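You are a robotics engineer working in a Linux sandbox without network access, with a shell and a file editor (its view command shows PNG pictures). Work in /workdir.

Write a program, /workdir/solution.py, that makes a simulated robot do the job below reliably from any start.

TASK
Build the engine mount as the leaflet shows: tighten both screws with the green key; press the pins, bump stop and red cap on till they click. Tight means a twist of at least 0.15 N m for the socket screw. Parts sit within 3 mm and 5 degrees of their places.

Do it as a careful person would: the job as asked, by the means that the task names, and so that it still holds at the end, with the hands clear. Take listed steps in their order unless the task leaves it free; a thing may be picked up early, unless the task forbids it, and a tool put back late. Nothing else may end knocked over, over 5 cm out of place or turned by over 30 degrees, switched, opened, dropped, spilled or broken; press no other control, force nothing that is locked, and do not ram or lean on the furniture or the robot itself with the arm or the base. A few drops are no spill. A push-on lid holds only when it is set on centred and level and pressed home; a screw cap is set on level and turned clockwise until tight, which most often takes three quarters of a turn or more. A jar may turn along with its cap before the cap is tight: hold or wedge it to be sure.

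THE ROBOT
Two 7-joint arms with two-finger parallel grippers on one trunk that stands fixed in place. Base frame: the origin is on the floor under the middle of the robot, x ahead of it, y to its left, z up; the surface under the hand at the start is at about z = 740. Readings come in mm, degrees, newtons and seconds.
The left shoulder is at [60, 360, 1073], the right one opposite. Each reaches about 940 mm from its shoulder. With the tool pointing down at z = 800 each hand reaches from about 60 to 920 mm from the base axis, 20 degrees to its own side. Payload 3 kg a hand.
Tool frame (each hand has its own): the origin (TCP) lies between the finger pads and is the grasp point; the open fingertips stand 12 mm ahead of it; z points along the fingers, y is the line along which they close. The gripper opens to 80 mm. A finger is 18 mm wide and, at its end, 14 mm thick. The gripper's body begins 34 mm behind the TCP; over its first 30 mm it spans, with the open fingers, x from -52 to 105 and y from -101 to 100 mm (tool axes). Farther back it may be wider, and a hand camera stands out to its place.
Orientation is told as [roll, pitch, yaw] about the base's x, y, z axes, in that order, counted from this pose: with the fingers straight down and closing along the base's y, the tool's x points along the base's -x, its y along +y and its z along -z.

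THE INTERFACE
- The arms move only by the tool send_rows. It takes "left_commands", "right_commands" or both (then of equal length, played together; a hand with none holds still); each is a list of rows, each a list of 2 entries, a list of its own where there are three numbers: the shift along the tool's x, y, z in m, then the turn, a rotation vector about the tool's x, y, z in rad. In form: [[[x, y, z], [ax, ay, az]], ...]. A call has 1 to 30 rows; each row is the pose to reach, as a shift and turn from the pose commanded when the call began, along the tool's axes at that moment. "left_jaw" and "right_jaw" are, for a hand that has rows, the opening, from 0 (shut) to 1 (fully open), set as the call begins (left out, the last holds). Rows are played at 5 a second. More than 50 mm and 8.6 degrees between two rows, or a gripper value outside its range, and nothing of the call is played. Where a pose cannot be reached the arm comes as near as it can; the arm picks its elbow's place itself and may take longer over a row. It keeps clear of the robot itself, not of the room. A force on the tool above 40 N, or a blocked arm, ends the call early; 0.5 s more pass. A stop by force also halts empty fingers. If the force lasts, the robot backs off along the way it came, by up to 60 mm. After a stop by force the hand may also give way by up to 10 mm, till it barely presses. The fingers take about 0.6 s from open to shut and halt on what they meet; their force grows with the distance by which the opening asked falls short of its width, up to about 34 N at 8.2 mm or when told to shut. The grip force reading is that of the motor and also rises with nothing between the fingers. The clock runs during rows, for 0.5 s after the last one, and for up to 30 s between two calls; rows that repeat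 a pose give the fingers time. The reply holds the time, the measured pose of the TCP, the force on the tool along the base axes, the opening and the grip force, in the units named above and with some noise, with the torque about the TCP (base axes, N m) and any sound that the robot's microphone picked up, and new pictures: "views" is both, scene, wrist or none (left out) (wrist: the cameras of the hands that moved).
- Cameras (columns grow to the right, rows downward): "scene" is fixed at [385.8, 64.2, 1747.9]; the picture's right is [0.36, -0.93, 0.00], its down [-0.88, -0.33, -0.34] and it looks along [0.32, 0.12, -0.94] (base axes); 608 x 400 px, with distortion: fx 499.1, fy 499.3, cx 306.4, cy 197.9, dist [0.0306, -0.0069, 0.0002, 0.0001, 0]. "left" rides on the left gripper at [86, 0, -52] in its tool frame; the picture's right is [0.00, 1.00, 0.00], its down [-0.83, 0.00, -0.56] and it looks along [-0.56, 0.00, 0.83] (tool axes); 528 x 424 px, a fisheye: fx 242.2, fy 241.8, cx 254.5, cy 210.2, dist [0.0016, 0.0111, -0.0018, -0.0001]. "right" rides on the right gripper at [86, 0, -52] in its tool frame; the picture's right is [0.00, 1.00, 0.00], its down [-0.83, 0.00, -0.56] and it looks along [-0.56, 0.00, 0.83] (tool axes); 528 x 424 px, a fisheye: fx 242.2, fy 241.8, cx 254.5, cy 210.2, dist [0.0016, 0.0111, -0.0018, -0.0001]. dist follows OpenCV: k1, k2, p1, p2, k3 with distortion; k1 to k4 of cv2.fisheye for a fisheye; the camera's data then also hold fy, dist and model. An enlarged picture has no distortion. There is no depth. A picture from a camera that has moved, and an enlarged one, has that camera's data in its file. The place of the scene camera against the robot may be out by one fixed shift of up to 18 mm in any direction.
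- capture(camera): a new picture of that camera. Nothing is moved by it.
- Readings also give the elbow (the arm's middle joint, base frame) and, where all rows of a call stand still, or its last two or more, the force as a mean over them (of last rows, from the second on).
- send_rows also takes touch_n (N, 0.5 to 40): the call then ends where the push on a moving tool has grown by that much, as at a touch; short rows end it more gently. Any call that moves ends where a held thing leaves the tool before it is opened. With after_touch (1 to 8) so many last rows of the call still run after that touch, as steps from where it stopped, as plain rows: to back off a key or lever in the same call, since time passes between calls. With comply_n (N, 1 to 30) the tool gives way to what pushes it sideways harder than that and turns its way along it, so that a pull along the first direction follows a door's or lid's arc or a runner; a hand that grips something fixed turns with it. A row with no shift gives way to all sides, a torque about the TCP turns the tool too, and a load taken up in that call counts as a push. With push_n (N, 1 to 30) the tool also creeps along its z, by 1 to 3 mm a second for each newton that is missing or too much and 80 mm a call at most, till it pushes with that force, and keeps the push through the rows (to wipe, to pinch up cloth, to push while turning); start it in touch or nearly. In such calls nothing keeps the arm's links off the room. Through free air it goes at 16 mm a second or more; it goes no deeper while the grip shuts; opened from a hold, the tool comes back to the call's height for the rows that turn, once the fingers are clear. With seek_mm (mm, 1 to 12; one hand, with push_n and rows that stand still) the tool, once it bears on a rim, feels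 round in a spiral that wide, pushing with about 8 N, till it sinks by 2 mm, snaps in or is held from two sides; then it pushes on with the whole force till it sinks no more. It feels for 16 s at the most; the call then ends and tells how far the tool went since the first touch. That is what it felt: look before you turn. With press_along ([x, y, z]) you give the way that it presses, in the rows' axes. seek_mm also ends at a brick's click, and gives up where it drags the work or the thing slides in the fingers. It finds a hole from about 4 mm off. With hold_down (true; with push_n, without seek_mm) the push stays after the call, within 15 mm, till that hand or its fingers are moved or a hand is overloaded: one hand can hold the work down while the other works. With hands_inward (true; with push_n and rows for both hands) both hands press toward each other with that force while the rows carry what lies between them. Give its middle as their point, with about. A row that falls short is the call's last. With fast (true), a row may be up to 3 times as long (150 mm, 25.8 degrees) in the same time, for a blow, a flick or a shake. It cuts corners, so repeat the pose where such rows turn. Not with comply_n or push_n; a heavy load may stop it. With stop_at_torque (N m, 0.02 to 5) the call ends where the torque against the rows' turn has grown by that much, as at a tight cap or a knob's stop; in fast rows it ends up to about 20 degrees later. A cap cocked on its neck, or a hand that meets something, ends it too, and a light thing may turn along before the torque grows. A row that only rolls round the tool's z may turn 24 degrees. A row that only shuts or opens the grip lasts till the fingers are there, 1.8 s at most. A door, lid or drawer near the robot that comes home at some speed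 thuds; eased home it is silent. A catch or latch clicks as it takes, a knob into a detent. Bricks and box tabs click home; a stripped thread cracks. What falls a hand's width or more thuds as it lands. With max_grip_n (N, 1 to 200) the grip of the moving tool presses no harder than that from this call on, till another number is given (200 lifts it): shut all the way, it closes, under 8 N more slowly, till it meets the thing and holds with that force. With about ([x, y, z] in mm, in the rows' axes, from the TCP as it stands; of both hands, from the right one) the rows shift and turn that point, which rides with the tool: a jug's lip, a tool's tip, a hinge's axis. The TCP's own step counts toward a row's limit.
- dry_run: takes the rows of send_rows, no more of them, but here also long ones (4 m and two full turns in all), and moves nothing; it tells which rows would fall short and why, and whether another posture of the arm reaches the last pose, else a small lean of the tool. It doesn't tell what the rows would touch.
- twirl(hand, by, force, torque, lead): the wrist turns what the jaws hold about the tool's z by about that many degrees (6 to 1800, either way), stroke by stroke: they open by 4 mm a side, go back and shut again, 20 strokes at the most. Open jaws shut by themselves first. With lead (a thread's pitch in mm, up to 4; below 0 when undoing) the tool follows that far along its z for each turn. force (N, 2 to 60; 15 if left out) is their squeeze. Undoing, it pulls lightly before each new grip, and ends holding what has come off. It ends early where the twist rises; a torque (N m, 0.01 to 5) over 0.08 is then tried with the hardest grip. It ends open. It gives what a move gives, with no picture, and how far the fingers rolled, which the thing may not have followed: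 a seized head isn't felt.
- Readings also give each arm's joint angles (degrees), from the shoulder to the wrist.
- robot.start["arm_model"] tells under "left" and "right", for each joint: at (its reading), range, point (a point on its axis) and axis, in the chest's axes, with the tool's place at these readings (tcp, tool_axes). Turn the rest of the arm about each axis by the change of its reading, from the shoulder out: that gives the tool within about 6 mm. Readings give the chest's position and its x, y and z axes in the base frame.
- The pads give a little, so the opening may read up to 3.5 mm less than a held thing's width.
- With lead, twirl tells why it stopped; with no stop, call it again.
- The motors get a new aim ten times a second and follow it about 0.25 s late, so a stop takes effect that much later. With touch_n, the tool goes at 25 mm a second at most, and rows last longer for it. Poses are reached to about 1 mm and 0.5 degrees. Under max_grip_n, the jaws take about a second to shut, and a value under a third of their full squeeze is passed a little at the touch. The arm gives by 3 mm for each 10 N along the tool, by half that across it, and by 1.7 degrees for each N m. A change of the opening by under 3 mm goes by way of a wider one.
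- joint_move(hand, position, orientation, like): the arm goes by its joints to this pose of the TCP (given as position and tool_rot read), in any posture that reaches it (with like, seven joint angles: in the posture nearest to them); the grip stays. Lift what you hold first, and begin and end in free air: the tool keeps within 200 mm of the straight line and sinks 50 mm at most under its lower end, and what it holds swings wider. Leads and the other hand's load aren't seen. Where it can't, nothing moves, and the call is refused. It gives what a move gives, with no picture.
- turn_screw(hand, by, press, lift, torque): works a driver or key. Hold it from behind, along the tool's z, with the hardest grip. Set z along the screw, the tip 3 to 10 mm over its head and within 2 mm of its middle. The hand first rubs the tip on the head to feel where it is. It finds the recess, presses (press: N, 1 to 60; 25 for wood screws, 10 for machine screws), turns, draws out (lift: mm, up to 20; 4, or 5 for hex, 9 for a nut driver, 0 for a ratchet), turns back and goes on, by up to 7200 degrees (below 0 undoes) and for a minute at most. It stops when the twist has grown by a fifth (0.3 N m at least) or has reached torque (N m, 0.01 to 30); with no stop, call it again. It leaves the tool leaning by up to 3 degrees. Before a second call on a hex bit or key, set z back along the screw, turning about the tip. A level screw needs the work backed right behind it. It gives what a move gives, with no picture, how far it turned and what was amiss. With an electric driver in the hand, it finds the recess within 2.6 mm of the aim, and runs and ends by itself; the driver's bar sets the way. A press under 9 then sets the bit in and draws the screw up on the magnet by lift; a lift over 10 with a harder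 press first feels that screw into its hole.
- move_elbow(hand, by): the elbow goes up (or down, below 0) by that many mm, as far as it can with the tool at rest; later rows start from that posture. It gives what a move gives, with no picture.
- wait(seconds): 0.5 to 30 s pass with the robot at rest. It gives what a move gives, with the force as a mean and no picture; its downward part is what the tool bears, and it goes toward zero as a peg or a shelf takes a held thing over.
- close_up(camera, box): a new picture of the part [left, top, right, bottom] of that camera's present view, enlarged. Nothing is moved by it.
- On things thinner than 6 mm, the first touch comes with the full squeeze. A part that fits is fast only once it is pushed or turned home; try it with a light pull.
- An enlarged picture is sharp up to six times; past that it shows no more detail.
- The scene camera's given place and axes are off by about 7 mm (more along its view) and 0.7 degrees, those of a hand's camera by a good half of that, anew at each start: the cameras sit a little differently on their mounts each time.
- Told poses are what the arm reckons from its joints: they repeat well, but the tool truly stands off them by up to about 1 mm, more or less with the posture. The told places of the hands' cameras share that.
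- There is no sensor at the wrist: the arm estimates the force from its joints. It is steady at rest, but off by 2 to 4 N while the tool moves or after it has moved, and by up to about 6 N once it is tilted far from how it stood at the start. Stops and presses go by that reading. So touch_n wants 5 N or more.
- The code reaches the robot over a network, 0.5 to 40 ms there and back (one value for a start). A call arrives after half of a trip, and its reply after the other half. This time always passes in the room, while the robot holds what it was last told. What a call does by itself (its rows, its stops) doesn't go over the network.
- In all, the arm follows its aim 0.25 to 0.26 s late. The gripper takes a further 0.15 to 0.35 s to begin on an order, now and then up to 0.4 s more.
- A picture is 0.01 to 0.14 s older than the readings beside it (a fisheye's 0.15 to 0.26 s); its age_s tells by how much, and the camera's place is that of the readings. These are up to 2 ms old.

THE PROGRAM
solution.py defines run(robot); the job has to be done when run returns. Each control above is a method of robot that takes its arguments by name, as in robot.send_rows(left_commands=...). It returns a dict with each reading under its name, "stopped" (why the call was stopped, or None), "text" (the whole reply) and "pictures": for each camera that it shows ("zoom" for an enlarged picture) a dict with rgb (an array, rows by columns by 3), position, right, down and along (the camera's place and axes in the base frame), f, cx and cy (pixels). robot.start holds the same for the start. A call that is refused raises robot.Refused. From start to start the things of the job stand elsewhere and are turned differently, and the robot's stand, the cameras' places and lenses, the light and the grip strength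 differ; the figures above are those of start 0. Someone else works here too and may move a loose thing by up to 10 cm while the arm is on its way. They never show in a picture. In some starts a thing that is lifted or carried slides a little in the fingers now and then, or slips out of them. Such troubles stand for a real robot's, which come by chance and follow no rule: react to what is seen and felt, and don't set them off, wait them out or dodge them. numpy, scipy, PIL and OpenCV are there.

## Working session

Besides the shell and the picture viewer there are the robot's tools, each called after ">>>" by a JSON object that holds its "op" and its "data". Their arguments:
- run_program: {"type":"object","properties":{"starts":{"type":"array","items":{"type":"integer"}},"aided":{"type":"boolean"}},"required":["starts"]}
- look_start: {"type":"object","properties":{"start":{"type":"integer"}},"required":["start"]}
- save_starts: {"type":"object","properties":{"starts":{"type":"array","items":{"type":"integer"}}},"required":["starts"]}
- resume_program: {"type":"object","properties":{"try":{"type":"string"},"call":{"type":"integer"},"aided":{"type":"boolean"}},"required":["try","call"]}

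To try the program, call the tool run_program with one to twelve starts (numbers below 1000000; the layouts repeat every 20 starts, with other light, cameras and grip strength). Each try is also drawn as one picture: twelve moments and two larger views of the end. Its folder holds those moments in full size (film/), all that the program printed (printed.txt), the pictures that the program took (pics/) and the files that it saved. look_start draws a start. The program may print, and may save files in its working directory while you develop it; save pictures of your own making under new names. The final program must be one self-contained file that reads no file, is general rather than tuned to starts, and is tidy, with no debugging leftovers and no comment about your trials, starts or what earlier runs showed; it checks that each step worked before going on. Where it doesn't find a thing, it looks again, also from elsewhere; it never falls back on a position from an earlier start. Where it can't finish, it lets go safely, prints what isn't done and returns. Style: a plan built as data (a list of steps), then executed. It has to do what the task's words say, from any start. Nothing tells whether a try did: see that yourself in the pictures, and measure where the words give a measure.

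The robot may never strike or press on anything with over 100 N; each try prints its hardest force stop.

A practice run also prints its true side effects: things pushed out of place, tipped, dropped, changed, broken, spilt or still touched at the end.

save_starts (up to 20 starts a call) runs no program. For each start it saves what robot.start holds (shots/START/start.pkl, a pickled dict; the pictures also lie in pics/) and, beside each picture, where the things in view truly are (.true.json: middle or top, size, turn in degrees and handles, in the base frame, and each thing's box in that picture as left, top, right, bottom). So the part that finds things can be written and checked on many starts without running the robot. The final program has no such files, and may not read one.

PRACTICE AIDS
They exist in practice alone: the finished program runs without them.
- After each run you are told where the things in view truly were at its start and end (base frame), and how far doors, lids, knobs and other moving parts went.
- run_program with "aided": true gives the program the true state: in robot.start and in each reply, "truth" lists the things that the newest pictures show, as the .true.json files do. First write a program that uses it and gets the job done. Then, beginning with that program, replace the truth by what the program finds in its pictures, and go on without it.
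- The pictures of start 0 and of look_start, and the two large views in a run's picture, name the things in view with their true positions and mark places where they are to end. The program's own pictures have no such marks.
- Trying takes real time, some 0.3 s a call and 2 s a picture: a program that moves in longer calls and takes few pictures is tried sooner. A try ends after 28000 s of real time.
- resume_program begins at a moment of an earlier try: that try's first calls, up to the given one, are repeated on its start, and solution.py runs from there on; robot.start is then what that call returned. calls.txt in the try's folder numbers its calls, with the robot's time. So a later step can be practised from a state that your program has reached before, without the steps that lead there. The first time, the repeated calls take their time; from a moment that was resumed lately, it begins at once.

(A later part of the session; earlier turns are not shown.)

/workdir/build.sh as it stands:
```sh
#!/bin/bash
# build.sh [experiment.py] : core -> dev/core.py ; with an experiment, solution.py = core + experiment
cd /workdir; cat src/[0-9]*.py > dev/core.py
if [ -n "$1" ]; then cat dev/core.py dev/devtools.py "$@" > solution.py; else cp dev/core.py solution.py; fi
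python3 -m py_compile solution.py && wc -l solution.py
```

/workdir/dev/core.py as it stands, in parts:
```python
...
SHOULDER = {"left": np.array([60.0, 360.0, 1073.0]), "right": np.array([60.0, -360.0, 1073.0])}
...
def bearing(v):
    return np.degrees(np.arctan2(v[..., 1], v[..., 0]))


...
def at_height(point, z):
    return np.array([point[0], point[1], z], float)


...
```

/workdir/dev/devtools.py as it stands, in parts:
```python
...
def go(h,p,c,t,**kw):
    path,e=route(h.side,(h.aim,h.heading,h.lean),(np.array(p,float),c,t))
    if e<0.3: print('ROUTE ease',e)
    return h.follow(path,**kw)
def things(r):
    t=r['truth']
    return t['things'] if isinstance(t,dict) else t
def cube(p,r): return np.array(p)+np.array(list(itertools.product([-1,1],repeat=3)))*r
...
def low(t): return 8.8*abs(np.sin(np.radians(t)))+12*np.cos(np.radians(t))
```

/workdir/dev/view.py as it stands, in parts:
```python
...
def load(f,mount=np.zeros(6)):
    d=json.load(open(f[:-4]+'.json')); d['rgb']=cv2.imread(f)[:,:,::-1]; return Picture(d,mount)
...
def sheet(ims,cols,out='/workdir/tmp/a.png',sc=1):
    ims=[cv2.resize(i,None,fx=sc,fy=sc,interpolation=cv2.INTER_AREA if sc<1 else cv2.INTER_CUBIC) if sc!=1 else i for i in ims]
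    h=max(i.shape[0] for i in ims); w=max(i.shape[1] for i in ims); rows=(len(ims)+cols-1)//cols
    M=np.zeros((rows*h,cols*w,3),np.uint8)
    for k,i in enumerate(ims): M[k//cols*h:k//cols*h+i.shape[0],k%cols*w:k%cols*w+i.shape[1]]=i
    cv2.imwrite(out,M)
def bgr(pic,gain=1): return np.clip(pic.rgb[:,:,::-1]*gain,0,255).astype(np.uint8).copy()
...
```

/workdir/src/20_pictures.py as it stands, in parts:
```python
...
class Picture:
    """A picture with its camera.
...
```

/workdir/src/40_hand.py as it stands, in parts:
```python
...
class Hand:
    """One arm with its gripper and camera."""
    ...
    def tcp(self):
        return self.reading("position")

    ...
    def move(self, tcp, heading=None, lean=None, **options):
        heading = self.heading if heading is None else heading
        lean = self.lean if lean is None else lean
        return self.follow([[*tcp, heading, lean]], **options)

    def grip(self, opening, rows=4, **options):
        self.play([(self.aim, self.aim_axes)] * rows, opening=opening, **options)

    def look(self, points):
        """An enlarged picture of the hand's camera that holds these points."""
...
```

View /workdir/tmp/a.png

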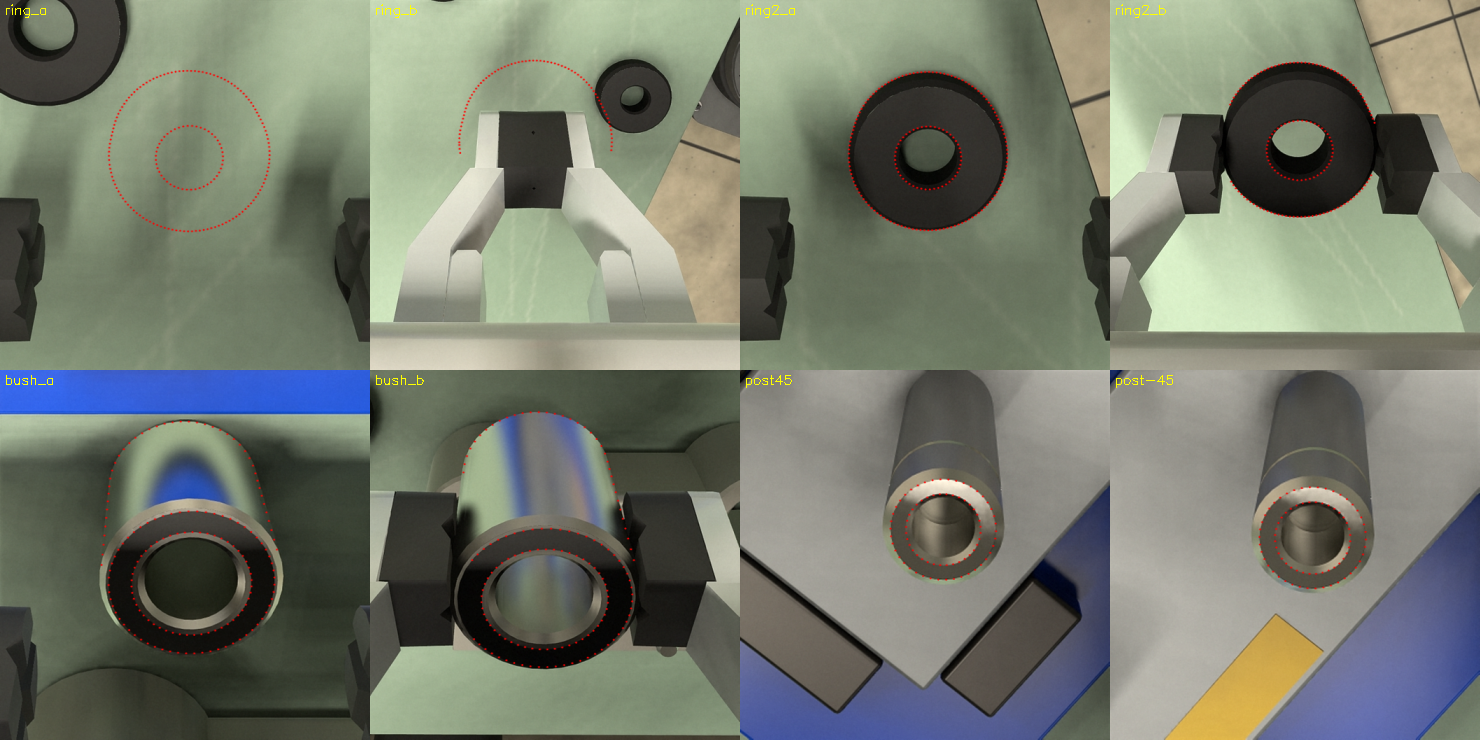

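```bash
cd /workdir
cat > dev/e3.py <<'E'
def run(robot):
    H={s:Hand(robot,s) for s in ('left','right')}
    out={'truth':things(robot.start),'survey':[],'calib':[],'fingers':[]}
    T=things(robot.start)
    for s,sg in (('left',1),('right',-1)):
        h=H[s]; o=H['left' if s=='right' else 'right']
        go(o,[450,-sg*420,1050],180,0)
        for y in (490,295,100):
            go(h,[700,sg*y,1010],180,0,rest=2)
            r=robot.capture(camera=s); out['survey'].append((s,'wide',r['pictures'][s])); T=T+things(r)
            out['survey'].append((s,'zoom',h.look([[x,sg*y+b,745] for x in (560,900) for b in (-170,170)]).data))
    out['truth']=T
    foot=np.array([t['centre'] for t in T if 'bump' in t['name']][0])+[56,181,0]; foot[2]=752; out['foot']=foot
    box=foot+np.array([[a*52,b*112,z] for a in(-1,1) for b in (-1,1) for z in (0,20)])
    for s,sg in (('right',-1),('left',1)):
        h=H[s]; o=H['left' if s=='right' else 'right']
        go(o,[450,-sg*420,1050],180,0)
        off=foot-SHOULDER[s]; D=np.hypot(*off[:2]); az=bearing(off)
        p=at_height(SHOULDER[s]+off*min(D-70,720)/D,930)
        for dc,t in ((0,-15),(-70,0),(0,15),(80,0),(150,12)):
            go(h,p,az+180-sg*dc,t,rest=2)
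            out['calib'].append((s,h.look(box).data))
        go(h,[600,sg*300,1000],180,0,opening=0,rest=3)
        out['fingers'].append((s,h.tcp,h.axes,h.look(cube(h.tcp,14)).data))
        h.grip(80)
    pickle.dump(out,open('data.pkl','wb'))
E
./build.sh dev/e3.py
```

```text
565 solution.py
```

>>> {"op": "run_program", "data": {"starts": [0,1,2,3,4,5,6,7,8,9], "aided": true}}

```text
start 0: the program ran to its end; ended at 67 s after 48 calls; force stops 0; side effects: none; picture: runs/009_start0/film.png
truly, at the start (base frame, mm): rubber ring middle [714.0, 412.0, 745.0], turned 179.0 degrees; rubber ring middle [802.0, 332.0, 745.0], turned -106.0 degrees; rubber ring middle [705.0, 180.0, 745.0], turned 38.0 degrees; rubber ring middle [598.0, 114.0, 745.0], turned 134.0 degrees; mount bush middle [737.0, -17.0, 756.0], turned 106.0 degrees; mount bush middle [735.0, 247.0, 756.0], turned 118.0 degrees; cast mount arm middle [645.0, -9.0, 756.0], turned 98.0 degrees; ribbed top plate middle [628.0, -232.0, 748.0], turned 42.0 degrees; socket screw middle [714.0, -141.0, 754.0], turned -90.0 degrees; socket screw middle [714.0, -185.0, 754.0], turned -90.0 degrees; locating pin middle [714.0, -229.0, 761.0], turned -90.0 degrees; locating pin middle [762.0, -185.0, 761.0], turned -90.0 degrees; orange bump stop middle [762.0, -141.0, 761.0], turned -90.0 degrees; red thread cap middle [803.0, -155.0, 750.0], turned 82.0 degrees; green t-handle key middle [858.0, -180.0, 792.0], turned -90.0 degrees
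truly, at the end (base frame, mm): rubber ring middle [714.0, 412.0, 745.0], turned 179.0 degrees; rubber ring middle [802.0, 332.0, 745.0], turned -106.0 degrees; rubber ring middle [705.0, 180.0, 745.0], turned 38.0 degrees; rubber ring middle [598.0, 114.0, 745.0], turned 134.0 degrees; mount bush middle [737.0, -17.0, 756.0], turned 106.0 degrees; mount bush middle [735.0, 247.0, 756.0], turned 118.0 degrees; cast mount arm middle [645.0, -9.0, 756.0], turned 98.0 degrees; ribbed top plate middle [628.0, -232.0, 748.0], turned 42.0 degrees; socket screw middle [714.0, -141.0, 754.0], turned -90.0 degrees; socket screw middle [714.0, -185.0, 754.0], turned -90.0 degrees; locating pin middle [714.0, -229.0, 761.0], turned -90.0 degrees; locating pin middle [762.0, -185.0, 761.0], turned -90.0 degrees; orange bump stop middle [762.0, -141.0, 761.0], turned -90.0 degrees; red thread cap middle [803.0, -155.0, 750.0], turned 82.0 degrees; green plug middle [770.0, 483.0, 763.0], turned 90.0 degrees; green plug middle [770.0, 537.0, 763.0], turned 90.0 degrees

start 1: the program ran to its end; ended at 69 s after 48 calls; force stops 0; side effects: none; picture: runs/009_start1/film.png
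truly, at the start (base frame, mm): rubber ring middle [762.0, 39.0, 745.0], turned 105.0 degrees; rubber ring middle [743.0, 121.0, 745.0], turned 176.0 degrees; rubber ring middle [658.0, 0.0, 745.0], turned -46.0 degrees; rubber ring middle [587.0, 9.0, 745.0], turned -18.0 degrees; mount bush middle [746.0, -99.0, 756.0], turned 143.0 degrees; mount bush middle [906.0, -114.0, 756.0], turned -81.0 degrees; cast mount arm middle [659.0, -130.0, 756.0], turned -90.0 degrees; ribbed top plate middle [615.0, -341.0, 748.0], turned -79.0 degrees; socket screw middle [714.0, -341.0, 754.0], turned -90.0 degrees; socket screw middle [714.0, -385.0, 754.0], turned -90.0 degrees; locating pin middle [714.0, -429.0, 761.0], turned -90.0 degrees; locating pin middle [762.0, -385.0, 761.0], turned -90.0 degrees; orange bump stop middle [762.0, -341.0, 761.0], turned -90.0 degrees; red thread cap middle [751.0, -480.0, 750.0], turned -52.0 degrees; green plug middle [770.0, 283.0, 763.0], turned 90.0 degrees; green t-handle key middle [858.0, -380.0, 792.0], turned -90.0 degrees
truly, at the end (base frame, mm): rubber ring middle [762.0, 39.0, 745.0], turned 105.0 degrees; rubber ring middle [743.0, 121.0, 745.0], turned 176.0 degrees; rubber ring middle [658.0, 0.0, 745.0], turned -46.0 degrees; rubber ring middle [587.0, 9.0, 745.0], turned -18.0 degrees; mount bush middle [746.0, -99.0, 756.0], turned 143.0 degrees; mount bush middle [906.0, -114.0, 756.0], turned -81.0 degrees; cast mount arm middle [659.0, -130.0, 756.0], turned -90.0 degrees; ribbed top plate middle [615.0, -341.0, 748.0], turned -79.0 degrees; socket screw middle [714.0, -341.0, 754.0], turned -90.0 degrees; socket screw middle [714.0, -385.0, 754.0], turned -90.0 degrees; locating pin middle [714.0,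 -429.0, 761.0], turned -90.0 degrees; locating pin middle [762.0, -385.0, 761.0], turned -90.0 degrees; orange bump stop middle [762.0, -341.0, 761.0], turned -90.0 degrees; red thread cap middle [751.0, -480.0, 750.0], turned -52.0 degrees; green plug middle [770.0, 283.0, 763.0], turned 90.0 degrees; green plug middle [770.0, 337.0, 763.0], turned 90.0 degrees

start 2: the program ran to its end; ended at 68 s after 48 calls; force stops 0; side effects: none; picture: runs/009_start2/film.png
truly, at the start (base frame, mm): rubber ring middle [733.0, -119.0, 745.0], turned -80.0 degrees; rubber ring middle [729.0, 18.0, 745.0], turned 64.0 degrees; rubber ring middle [635.0, 195.0, 745.0], turned 79.0 degrees; rubber ring middle [662.0, 120.0, 745.0], turned -23.0 degrees; mount bush middle [767.0, 94.0, 756.0], turned -23.0 degrees; mount bush middle [821.0, 84.0, 756.0], turned -60.0 degrees; cast mount arm middle [624.0, -91.0, 756.0], turned 177.0 degrees; ribbed top plate middle [684.0, -268.0, 748.0], turned -176.0 degrees; socket screw middle [714.0, -341.0, 754.0], turned -90.0 degrees; socket screw middle [714.0, -385.0, 754.0], turned -90.0 degrees; locating pin middle [714.0, -429.0, 761.0], turned -90.0 degrees; locating pin middle [762.0, -385.0, 761.0], turned -90.0 degrees; orange bump stop middle [762.0, -341.0, 761.0], turned -90.0 degrees; red thread cap middle [809.0, -550.0, 750.0], turned -139.0 degrees; green plug middle [770.0, 283.0, 763.0], turned 90.0 degrees; green plug middle [770.0, 337.0, 763.0], turned 90.0 degrees
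truly, at the end (base frame, mm): rubber ring middle [733.0, -119.0, 745.0], turned -80.0 degrees; rubber ring middle [729.0, 18.0, 745.0], turned 64.0 degrees; rubber ring middle [635.0, 195.0, 745.0], turned 79.0 degrees; rubber ring middle [662.0, 120.0, 745.0], turned -23.0 degrees; mount bush middle [767.0, 94.0, 756.0], turned -23.0 degrees; mount bush middle [821.0, 84.0, 756.0], turned -60.0 degrees; cast mount arm middle [624.0, -91.0, 756.0], turned 177.0 degrees; ribbed top plate middle [684.0, -268.0, 748.0], turned -176.0 degrees; socket screw middle [714.0, -341.0, 754.0], turned -90.0 degrees; socket screw middle [714.0, -385.0, 754.0], turned -90.0 degrees; locating pin middle [714.0, -429.0, 761.0], turned -90.0 degrees; locating pin middle [762.0, -385.0, 761.0], turned -90.0 degrees; orange bump stop middle [762.0, -341.0, 761.0], turned -90.0 degrees; red thread cap middle [809.0, -550.0, 750.0], turned -139.0 degrees; green plug middle [770.0, 283.0, 763.0], turned 90.0 degrees; green plug middle [770.0, 337.0, 763.0], turned 90.0 degrees

start 3: the program ran to its end; ended at 69 s after 48 calls; force stops 0; side effects: none; picture: runs/009_start3/film.png
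truly, at the start (base frame, mm): rubber ring middle [754.0, 166.0, 745.0], turned -11.0 degrees; rubber ring middle [873.0, 104.0, 745.0], turned -54.0 degrees; rubber ring middle [738.0, 249.0, 745.0], turned 77.0 degrees; rubber ring middle [788.0, 98.0, 745.0], turned -168.0 degrees; mount bush middle [874.0, 255.0, 756.0], turned -154.0 degrees; mount bush middle [713.0, 327.0, 756.0], turned 177.0 degrees; cast mount arm middle [671.0, -63.0, 756.0], turned 151.0 degrees; ribbed top plate middle [630.0, -257.0, 748.0], turned 92.0 degrees; socket screw middle [714.0, -241.0, 754.0], turned -90.0 degrees; socket screw middle [714.0, -285.0, 754.0], turned -90.0 degrees; locating pin middle [714.0, -329.0, 761.0], turned -90.0 degrees; locating pin middle [762.0, -285.0, 761.0], turned -90.0 degrees; orange bump stop middle [762.0, -241.0, 761.0], turned -90.0 degrees; red thread cap middle [651.0, 144.0, 750.0], turned 40.0 degrees; green t-handle key middle [858.0, -280.0, 792.0], turned -90.0 degrees
truly, at the end (base frame, mm): rubber ring middle [754.0, 166.0, 745.0], turned -11.0 degrees; rubber ring middle [873.0, 104.0, 745.0], turned -54.0 degrees; rubber ring middle [738.0, 249.0, 745.0], turned 77.0 degrees; rubber ring middle [788.0, 98.0, 745.0], turned -168.0 degrees; mount bush middle [874.0, 255.0, 756.0], turned -154.0 degrees; mount bush middle [713.0, 327.0, 756.0], turned 177.0 degrees; cast mount arm middle [671.0, -63.0, 756.0], turned 151.0 degrees; ribbed top plate middle [630.0, -257.0, 748.0], turned 92.0 degrees; socket screw middle [714.0, -241.0, 754.0], turned -90.0 degrees; socket screw middle [714.0, -285.0, 754.0], turned -90.0 degrees; locating pin middle [714.0, -329.0, 761.0], turned -90.0 degrees; locating pin middle [762.0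, -285.0, 761.0], turned -90.0 degrees; orange bump stop middle [762.0, -241.0, 761.0], turned -90.0 degrees; red thread cap middle [651.0, 144.0, 750.0], turned 40.0 degrees; green plug middle [770.0, 383.0, 763.0], turned 90.0 degrees; green plug middle [770.0, 437.0, 763.0], turned 90.0 degrees

start 4: the program ran to its end; ended at 69 s after 48 calls; force stops 0; side effects: none; picture: runs/009_start4/film.png
truly, at the start (base frame, mm): rubber ring middle [599.0, 98.0, 745.0], turned -104.0 degrees; rubber ring middle [740.0, 37.0, 745.0], turned -41.0 degrees; rubber ring middle [714.0, 116.0, 745.0], turned 124.0 degrees; rubber ring middle [862.0, -19.0, 745.0], turned -73.0 degrees; mount bush middle [863.0, 43.0, 756.0], turned -100.0 degrees; mount bush middle [646.0, 170.0, 756.0], turned -119.0 degrees; cast mount arm middle [620.0, -95.0, 756.0], turned 97.0 degrees; ribbed top plate middle [624.0, -410.0, 748.0], turned -83.0 degrees; socket screw middle [714.0, -341.0, 754.0], turned -90.0 degrees; socket screw middle [714.0, -385.0, 754.0], turned -90.0 degrees; locating pin middle [714.0, -429.0, 761.0], turned -90.0 degrees; locating pin middle [762.0, -385.0, 761.0], turned -90.0 degrees; orange bump stop middle [762.0, -341.0, 761.0], turned -90.0 degrees; red thread cap middle [736.0, -26.0, 750.0], turned -39.0 degrees; green t-handle key middle [858.0, -380.0, 792.0], turned -90.0 degrees; mount foot middle [818.0, -160.0, 782.0], turned -90.0 degrees
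truly, at the end (base frame, mm): rubber ring middle [599.0, 98.0, 745.0], turned -104.0 degrees; rubber ring middle [740.0, 37.0, 745.0], turned -41.0 degrees; rubber ring middle [714.0, 116.0, 745.0], turned 124.0 degrees; rubber ring middle [862.0, -19.0, 745.0], turned -73.0 degrees; mount bush middle [863.0, 43.0, 756.0], turned -100.0 degrees; mount bush middle [646.0, 170.0, 756.0], turned -119.0 degrees; cast mount arm middle [620.0, -95.0, 756.0], turned 97.0 degrees; ribbed top plate middle [624.0, -410.0, 748.0], turned -83.0 degrees; socket screw middle [714.0, -341.0, 754.0], turned -90.0 degrees; socket screw middle [714.0, -385.0, 754.0], turned -90.0 degrees; locating pin middle [714.0, -429.0, 761.0], turned -90.0 degrees; locating pin middle [762.0, -385.0, 761.0], turned -90.0 degrees; orange bump stop middle [762.0, -341.0, 761.0], turned -90.0 degrees; red thread cap middle [736.0, -26.0, 750.0], turned -39.0 degrees; green plug middle [770.0, 283.0, 763.0], turned 90.0 degrees; green plug middle [770.0, 337.0, 763.0], turned 90.0 degrees

start 5: the program ran to its end; ended at 69 s after 48 calls; force stops 0; side effects: none; picture: runs/009_start5/film.png
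truly, at the start (base frame, mm): rubber ring middle [720.0, 194.0, 745.0], turned 171.0 degrees; rubber ring middle [645.0, 180.0, 745.0], turned 96.0 degrees; rubber ring middle [731.0, 81.0, 745.0], turned 154.0 degrees; rubber ring middle [810.0, 145.0, 745.0], turned 119.0 degrees; mount bush middle [809.0, 71.0, 756.0], turned 157.0 degrees; mount bush middle [665.0, 123.0, 756.0], turned 174.0 degrees; cast mount arm middle [666.0, -85.0, 756.0], turned 57.0 degrees; ribbed top plate middle [616.0, -266.0, 748.0], turned 129.0 degrees; socket screw middle [714.0, -291.0, 754.0], turned -90.0 degrees; socket screw middle [714.0, -335.0, 754.0], turned -90.0 degrees; locating pin middle [714.0, -379.0, 761.0], turned -90.0 degrees; locating pin middle [762.0, -335.0, 761.0], turned -90.0 degrees; orange bump stop middle [762.0, -291.0, 761.0], turned -90.0 degrees; red thread cap middle [900.0, -329.0, 750.0], turned -91.0 degrees; green t-handle key middle [858.0, -330.0, 792.0], turned -90.0 degrees; mount foot middle [818.0, -110.0, 782.0], turned -90.0 degrees
truly, at the end (base frame, mm): rubber ring middle [720.0, 194.0, 745.0], turned 171.0 degrees; rubber ring middle [645.0, 180.0, 745.0], turned 96.0 degrees; rubber ring middle [731.0, 81.0, 745.0], turned 154.0 degrees; rubber ring middle [810.0, 145.0, 745.0], turned 119.0 degrees; mount bush middle [809.0, 71.0, 756.0], turned 157.0 degrees; mount bush middle [665.0, 123.0, 756.0], turned 174.0 degrees; cast mount arm middle [666.0, -85.0, 756.0], turned 57.0 degrees; ribbed top plate middle [616.0, -266.0, 748.0], turned 129.0 degrees; socket screw middle [714.0, -291.0, 754.0], turned -90.0 degrees; socket screw middle [714.0, -335.0, 754.0], turned -90.0 degrees; locating pin middle [714.0,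 -379.0, 761.0], turned -90.0 degrees; locating pin middle [762.0, -335.0, 761.0], turned -90.0 degrees; orange bump stop middle [762.0, -291.0, 761.0], turned -90.0 degrees; red thread cap middle [900.0, -329.0, 750.0], turned -91.0 degrees; green plug middle [770.0, 333.0, 763.0], turned 90.0 degrees; green plug middle [770.0, 387.0, 763.0], turned 90.0 degrees

start 6: the program ran to its end; ended at 68 s after 48 calls; force stops 0; side effects: none; picture: runs/009_start6/film.png
truly, at the start (base frame, mm): rubber ring middle [738.0, 28.0, 745.0], turned 162.0 degrees; rubber ring middle [839.0, 149.0, 745.0], turned 172.0 degrees; rubber ring middle [805.0, 314.0, 745.0], turned -115.0 degrees; rubber ring middle [640.0, 378.0, 745.0], turned -10.0 degrees; mount bush middle [731.0, -80.0, 756.0], turned 144.0 degrees; mount bush middle [750.0, 145.0, 756.0], turned -154.0 degrees; cast mount arm middle [638.0, 136.0, 756.0], turned 79.0 degrees; ribbed top plate middle [620.0, -223.0, 748.0], turned 176.0 degrees; socket screw middle [714.0, -191.0, 754.0], turned -90.0 degrees; socket screw middle [714.0, -235.0, 754.0], turned -90.0 degrees; locating pin middle [714.0, -279.0, 761.0], turned -90.0 degrees; locating pin middle [762.0, -235.0, 761.0], turned -90.0 degrees; orange bump stop middle [762.0, -191.0, 761.0], turned -90.0 degrees; red thread cap middle [860.0, -311.0, 750.0], turned 16.0 degrees; green t-handle key middle [858.0, -230.0, 792.0], turned -90.0 degrees; green plug middle [770.0, 433.0, 763.0], turned 90.0 degrees
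truly, at the end (base frame, mm): rubber ring middle [738.0, 28.0, 745.0], turned 162.0 degrees; rubber ring middle [839.0, 149.0, 745.0], turned 172.0 degrees; rubber ring middle [805.0, 314.0, 745.0], turned -115.0 degrees; rubber ring middle [640.0, 378.0, 745.0], turned -10.0 degrees; mount bush middle [731.0, -80.0, 756.0], turned 144.0 degrees; mount bush middle [750.0, 145.0, 756.0], turned -154.0 degrees; cast mount arm middle [638.0, 136.0, 756.0], turned 79.0 degrees; ribbed top plate middle [620.0, -223.0, 748.0], turned 176.0 degrees; socket screw middle [714.0, -191.0, 754.0], turned -90.0 degrees; socket screw middle [714.0, -235.0, 754.0], turned -90.0 degrees; locating pin middle [714.0, -279.0, 761.0], turned -90.0 degrees; locating pin middle [762.0, -235.0, 761.0], turned -90.0 degrees; orange bump stop middle [762.0, -191.0, 761.0], turned -90.0 degrees; red thread cap middle [860.0, -311.0, 750.0], turned 16.0 degrees; green plug middle [770.0, 433.0, 763.0], turned 90.0 degrees; green plug middle [770.0, 487.0, 763.0], turned 90.0 degrees

start 7: the program ran to its end; ended at 68 s after 48 calls; force stops 0; side effects: none; picture: runs/009_start7/film.png
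truly, at the start (base frame, mm): rubber ring middle [775.0, 131.0, 745.0], turned 156.0 degrees; rubber ring middle [742.0, 202.0, 745.0], turned 57.0 degrees; rubber ring middle [638.0, 106.0, 745.0], turned 68.0 degrees; rubber ring middle [891.0, 70.0, 745.0], turned 51.0 degrees; mount bush middle [859.0, 187.0, 756.0], turned 7.0 degrees; mount bush middle [726.0, 67.0, 756.0], turned -66.0 degrees; cast mount arm middle [670.0, -65.0, 756.0], turned -96.0 degrees; ribbed top plate middle [622.0, -279.0, 748.0], turned -127.0 degrees; socket screw middle [714.0, -291.0, 754.0], turned -90.0 degrees; socket screw middle [714.0, -335.0, 754.0], turned -90.0 degrees; locating pin middle [714.0, -379.0, 761.0], turned -90.0 degrees; locating pin middle [762.0, -335.0, 761.0], turned -90.0 degrees; orange bump stop middle [762.0, -291.0, 761.0], turned -90.0 degrees; red thread cap middle [753.0, -46.0, 750.0], turned -63.0 degrees; green t-handle key middle [858.0, -330.0, 792.0], turned -90.0 degrees; green plug middle [770.0, 333.0, 763.0], turned 90.0 degrees
truly, at the end (base frame, mm): rubber ring middle [775.0, 131.0, 745.0], turned 156.0 degrees; rubber ring middle [742.0, 202.0, 745.0], turned 57.0 degrees; rubber ring middle [638.0, 106.0, 745.0], turned 68.0 degrees; rubber ring middle [891.0, 70.0, 745.0], turned 51.0 degrees; mount bush middle [859.0, 187.0, 756.0], turned 7.0 degrees; mount bush middle [726.0, 67.0, 756.0], turned -66.0 degrees; cast mount arm middle [670.0, -65.0, 756.0], turned -96.0 degrees; ribbed top plate middle [622.0, -279.0, 748.0], turned -127.0 degrees; socket screw middle [714.0, -291.0, 754.0], turned -90.0 degrees; socket screw middle [714.0, -335.0, 754.0], turned -90.0 degrees; locating pin middle [714.0, -379.0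, 761.0], turned -90.0 degrees; locating pin middle [762.0, -335.0, 761.0], turned -90.0 degrees; orange bump stop middle [762.0, -291.0, 761.0], turned -90.0 degrees; red thread cap middle [753.0, -46.0, 750.0], turned -63.0 degrees; green plug middle [770.0, 333.0, 763.0], turned 90.0 degrees; green plug middle [770.0, 387.0, 763.0], turned 90.0 degrees

start 8: the program ran to its end; ended at 69 s after 48 calls; force stops 0; side effects: none; picture: runs/009_start8/film.png
truly, at the start (base frame, mm): rubber ring middle [831.0, 183.0, 745.0], turned -157.0 degrees; rubber ring middle [646.0, 58.0, 745.0], turned 150.0 degrees; rubber ring middle [648.0, 221.0, 745.0], turned -171.0 degrees; rubber ring middle [754.0, 47.0, 745.0], turned 55.0 degrees; mount bush middle [728.0, 187.0, 756.0], turned 45.0 degrees; mount bush middle [731.0, -58.0, 756.0], turned -134.0 degrees; cast mount arm middle [629.0, -119.0, 756.0], turned -102.0 degrees; ribbed top plate middle [756.0, -480.0, 748.0], turned -32.0 degrees; socket screw middle [714.0, -291.0, 754.0], turned -90.0 degrees; socket screw middle [714.0, -335.0, 754.0], turned -90.0 degrees; locating pin middle [714.0, -379.0, 761.0], turned -90.0 degrees; locating pin middle [762.0, -335.0, 761.0], turned -90.0 degrees; orange bump stop middle [762.0, -291.0, 761.0], turned -90.0 degrees; red thread cap middle [622.0, -237.0, 750.0], turned 15.0 degrees; green plug middle [770.0, 333.0, 763.0], turned 90.0 degrees; green plug middle [770.0, 387.0, 763.0], turned 90.0 degrees
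truly, at the end (base frame, mm): rubber ring middle [831.0, 183.0, 745.0], turned -157.0 degrees; rubber ring middle [646.0, 58.0, 745.0], turned 150.0 degrees; rubber ring middle [648.0, 221.0, 745.0], turned -171.0 degrees; rubber ring middle [754.0, 47.0, 745.0], turned 55.0 degrees; mount bush middle [728.0, 187.0, 756.0], turned 45.0 degrees; mount bush middle [731.0, -58.0, 756.0], turned -134.0 degrees; cast mount arm middle [629.0, -119.0, 756.0], turned -102.0 degrees; ribbed top plate middle [756.0, -480.0, 748.0], turned -32.0 degrees; socket screw middle [714.0, -291.0, 754.0], turned -90.0 degrees; socket screw middle [714.0, -335.0, 754.0], turned -90.0 degrees; locating pin middle [714.0, -379.0, 761.0], turned -90.0 degrees; locating pin middle [762.0, -335.0, 761.0], turned -90.0 degrees; orange bump stop middle [762.0, -291.0, 761.0], turned -90.0 degrees; red thread cap middle [622.0, -237.0, 750.0], turned 15.0 degrees; green plug middle [770.0, 333.0, 763.0], turned 90.0 degrees; green plug middle [770.0, 387.0, 763.0], turned 90.0 degrees

start 9: the program ran to its end; ended at 69 s after 48 calls; force stops 0; side effects: none; picture: runs/009_start9/film.png
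truly, at the start (base frame, mm): rubber ring middle [800.0, 237.0, 745.0], turned 103.0 degrees; rubber ring middle [668.0, 214.0, 745.0], turned 155.0 degrees; rubber ring middle [722.0, -62.0, 745.0], turned 15.0 degrees; rubber ring middle [617.0, 128.0, 745.0], turned 179.0 degrees; mount bush middle [809.0, -252.0, 756.0], turned 98.0 degrees; mount bush middle [865.0, 138.0, 756.0], turned -104.0 degrees; cast mount arm middle [622.0, -56.0, 756.0], turned -85.0 degrees; ribbed top plate middle [622.0, -207.0, 748.0], turned 30.0 degrees; socket screw middle [714.0, -241.0, 754.0], turned -90.0 degrees; socket screw middle [714.0, -285.0, 754.0], turned -90.0 degrees; locating pin middle [714.0, -329.0, 761.0], turned -90.0 degrees; locating pin middle [762.0, -285.0, 761.0], turned -90.0 degrees; orange bump stop middle [762.0, -241.0, 761.0], turned -90.0 degrees; red thread cap middle [708.0, 1.0, 750.0], turned 39.0 degrees; green t-handle key middle [858.0, -280.0, 792.0], turned -90.0 degrees; green plug middle [770.0, 383.0, 763.0], turned 90.0 degrees
truly, at the end (base frame, mm): rubber ring middle [800.0, 237.0, 745.0], turned 103.0 degrees; rubber ring middle [668.0, 214.0, 745.0], turned 155.0 degrees; rubber ring middle [722.0, -62.0, 745.0], turned 15.0 degrees; rubber ring middle [617.0, 128.0, 745.0], turned 179.0 degrees; mount bush middle [809.0, -252.0, 756.0], turned 98.0 degrees; mount bush middle [865.0, 138.0, 756.0], turned -104.0 degrees; cast mount arm middle [622.0, -56.0, 756.0], turned -85.0 degrees; ribbed top plate middle [622.0, -207.0, 748.0], turned 30.0 degrees; socket screw middle [714.0, -241.0, 754.0], turned -90.0 degrees; socket screw middle [714.0, -285.0, 754.0], turned -90.0 degrees; locating pin middle [714.0,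 -329.0, 761.0], turned -90.0 degrees; locating pin middle [762.0, -285.0, 761.0], turned -90.0 degrees; orange bump stop middle [762.0, -241.0, 761.0], turned -90.0 degrees; red thread cap middle [708.0, 1.0, 750.0], turned 39.0 degrees; green plug middle [770.0, 383.0, 763.0], turned 90.0 degrees; green plug middle [770.0, 437.0, 763.0], turned 90.0 degrees
```

```bash
cd /workdir/dev && cat > t1.py <<'E'
from view import *
ims=[]
for st in (5,):
    d=pickle.load(open(f'/workdir/runs/009_start{st}/data.pkl','rb'))
    S=[Picture(x) for s,k,x in d['survey'] if k=='zoom']; W=[Picture(x) for s,k,x in d['survey'] if k=='wide']
    ims+=[bgr(S[i]) for i in (0,1,2,5,4,3)]
    print([ (p.rgb.shape, round(p.data['f'])) for p in S])
sheet(ims,3,sc=1)
E
python3 t1.py
```

```text
[((528, 528, 3), 361), ((528, 528, 3), 360), ((528, 528, 3), 358), ((528, 528, 3), 359), ((528, 528, 3), 360), ((528, 528, 3), 360)]
```

View /workdir/tmp/a.png

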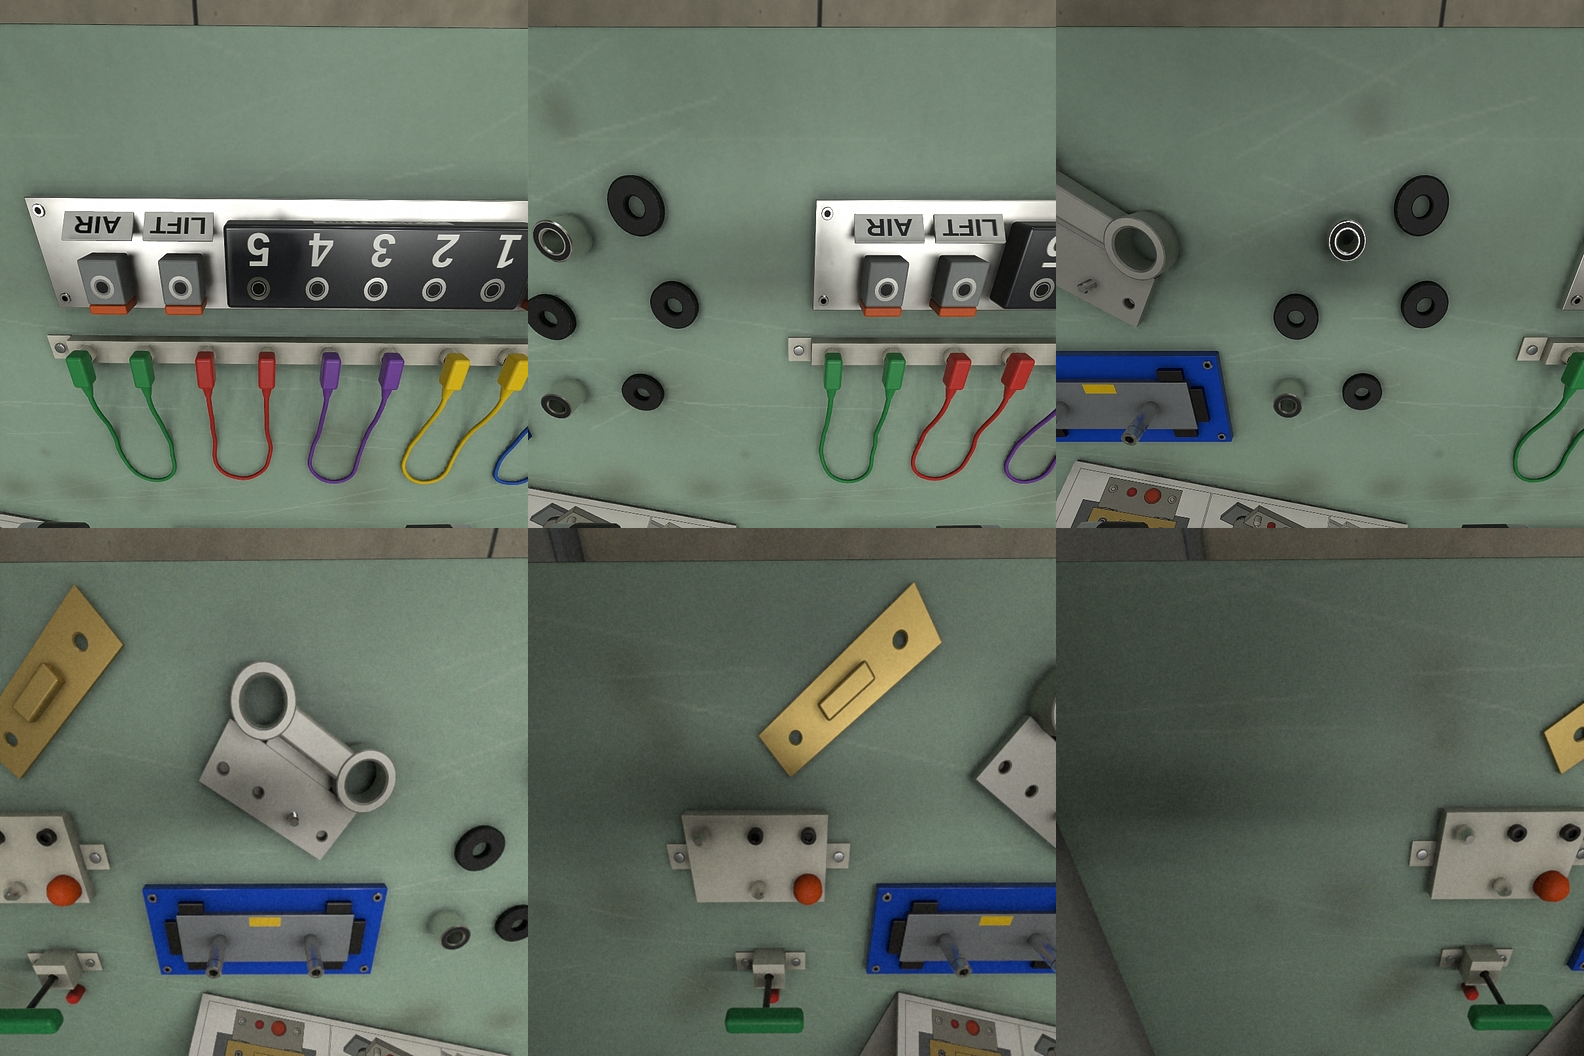

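```bash
cd /workdir/dev && cat > t1.py <<'E'
from view import *
ims=[]
for st in (5,1,0):
    d=pickle.load(open(f'/workdir/runs/009_start{st}/data.pkl','rb'))
    S=[Picture(x) for s,k,x in d['survey'] if k=='zoom']; W=[Picture(x) for s,k,x in d['survey'] if k=='wide']
    ims+=[bgr(W[i],1.4) for i in (2,5,4)]
sheet(ims,3,sc=1)
E
python3 t1.py
```

```text
(no output)
```

View /workdir/tmp/a.png

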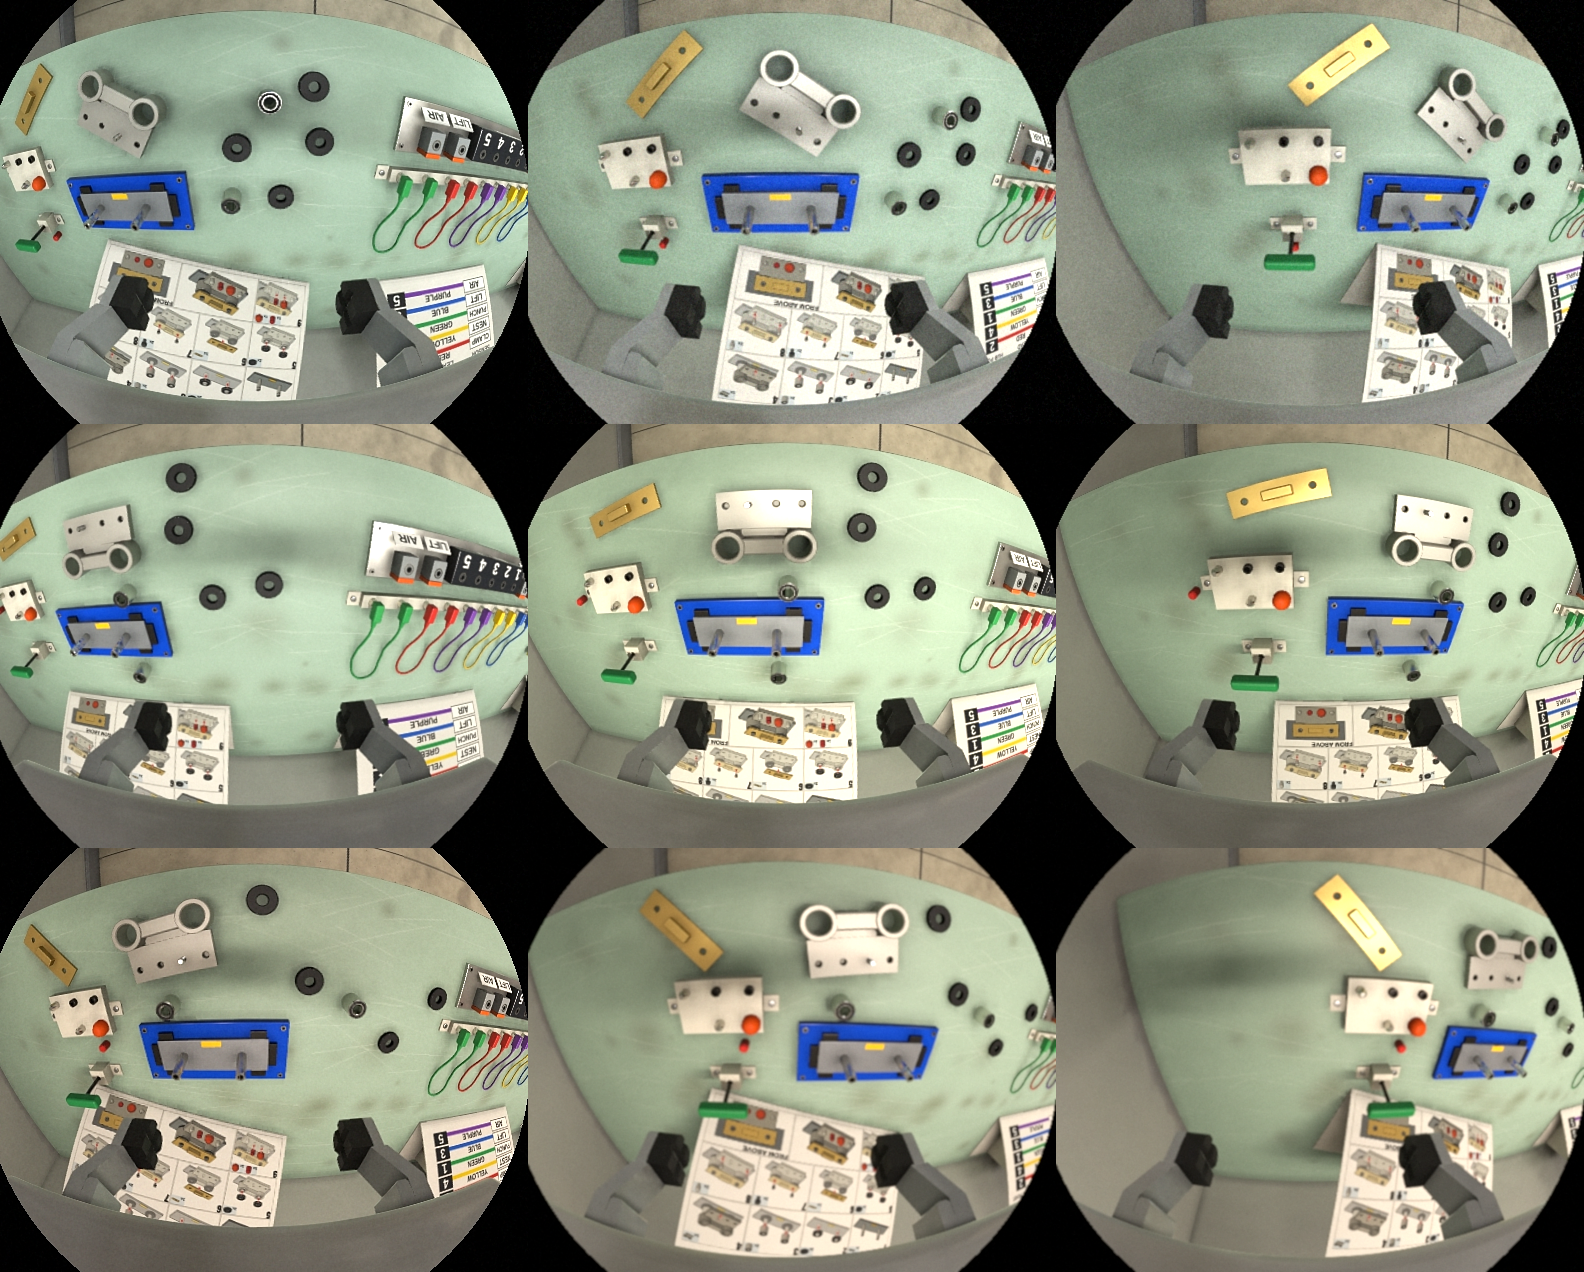

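```bash
cd /workdir; python3 - <<'E'
import glob,cv2,numpy as np
ims=[]
for s in range(20):
    f=glob.glob(f'shots/{s}/pics/*scene.png')[0]; im=cv2.imread(f); im=cv2.resize(im,None,fx=.62,fy=.62,interpolation=cv2.INTER_AREA); cv2.putText(im,str(s),(3,16),0,.6,(0,255,255),2); ims.append(im)
h=max(i.shape[0] for i in ims); w=max(i.shape[1] for i in ims); M=np.zeros((5*h,4*w,3),np.uint8)
for k,i in enumerate(ims): M[k//4*h:k//4*h+i.shape[0],k%4*w:k%4*w+i.shape[1]]=i
cv2.imwrite('tmp/b.png',M); print(M.shape)
E
```

```text
(1240, 1508, 3)
```

View /workdir/tmp/b.png

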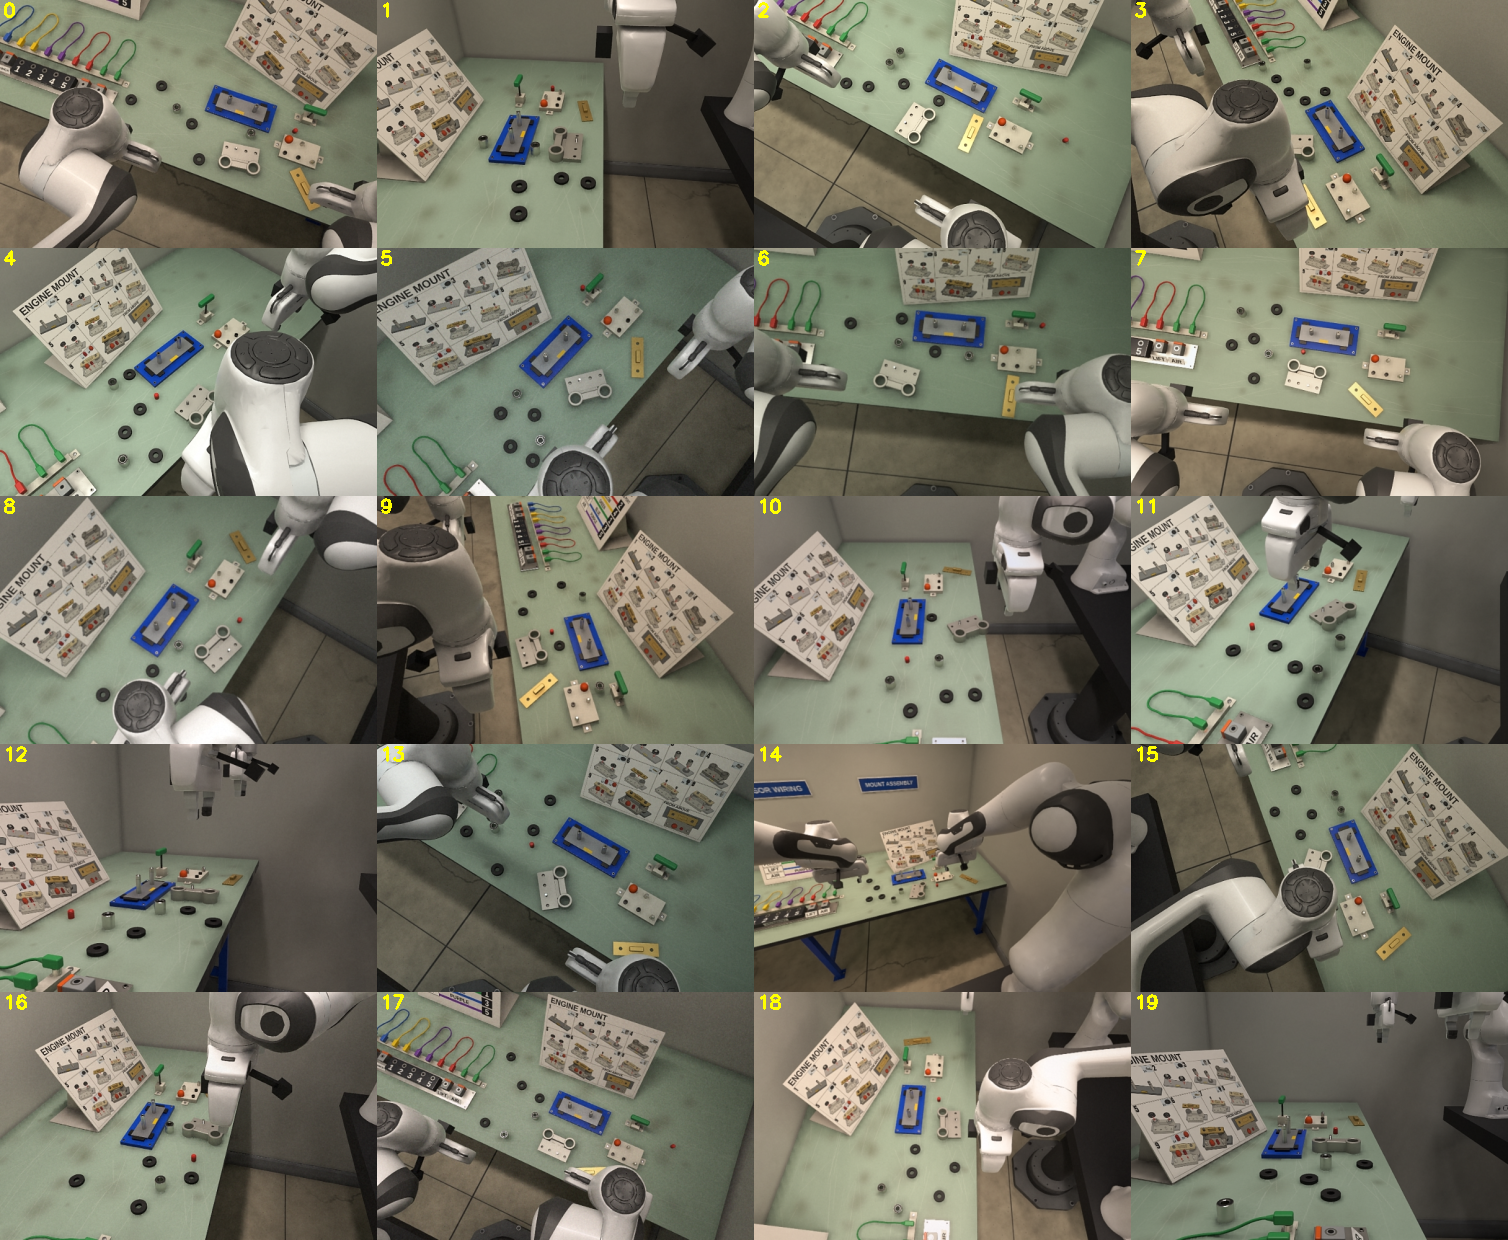

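```bash
cd /workdir
cat > dev/e4.py <<'E'
def run(robot):
    h=Hand(robot,'right'); o=Hand(robot,'left')
    go(o,[450,420,1050],180,0)
    p=np.array([800,-150,900.])
    go(h,p,350,20)
    def e(): return np.round(h.tcp-h.aim,1)
    print('arrive',e())
    for k in range(2):
        h.reply=robot.wait(seconds=1); print('wait',e())
    for ax in (1,2):
        L=[]
        for d in [.2]*8+[-.2]*10:
            h.move(h.aim+np.eye(3)[ax]*d,rest=0); L.append(h.tcp[ax]-p[ax])
        print('axis',ax,np.round(L,1),'aim',h.aim-p)
    for rest in (0,3):
      for step in (30,3):
        L=[]
        for k in range(3):
            h.move(p+[0,0,30]); h.move(p,step=step,rest=rest); L.append(e())
        print('down rest',rest,'step',step,*L)
    L=[]
    for k in range(6):
        h.move(p+[0,0,10-2*k],step=1); L.append(e())
    print('steps',*L)
    for k in range(4):
        h.grip(80,2); print('still',e())
E
./build.sh dev/e4.py
```

```text
565 solution.py
```

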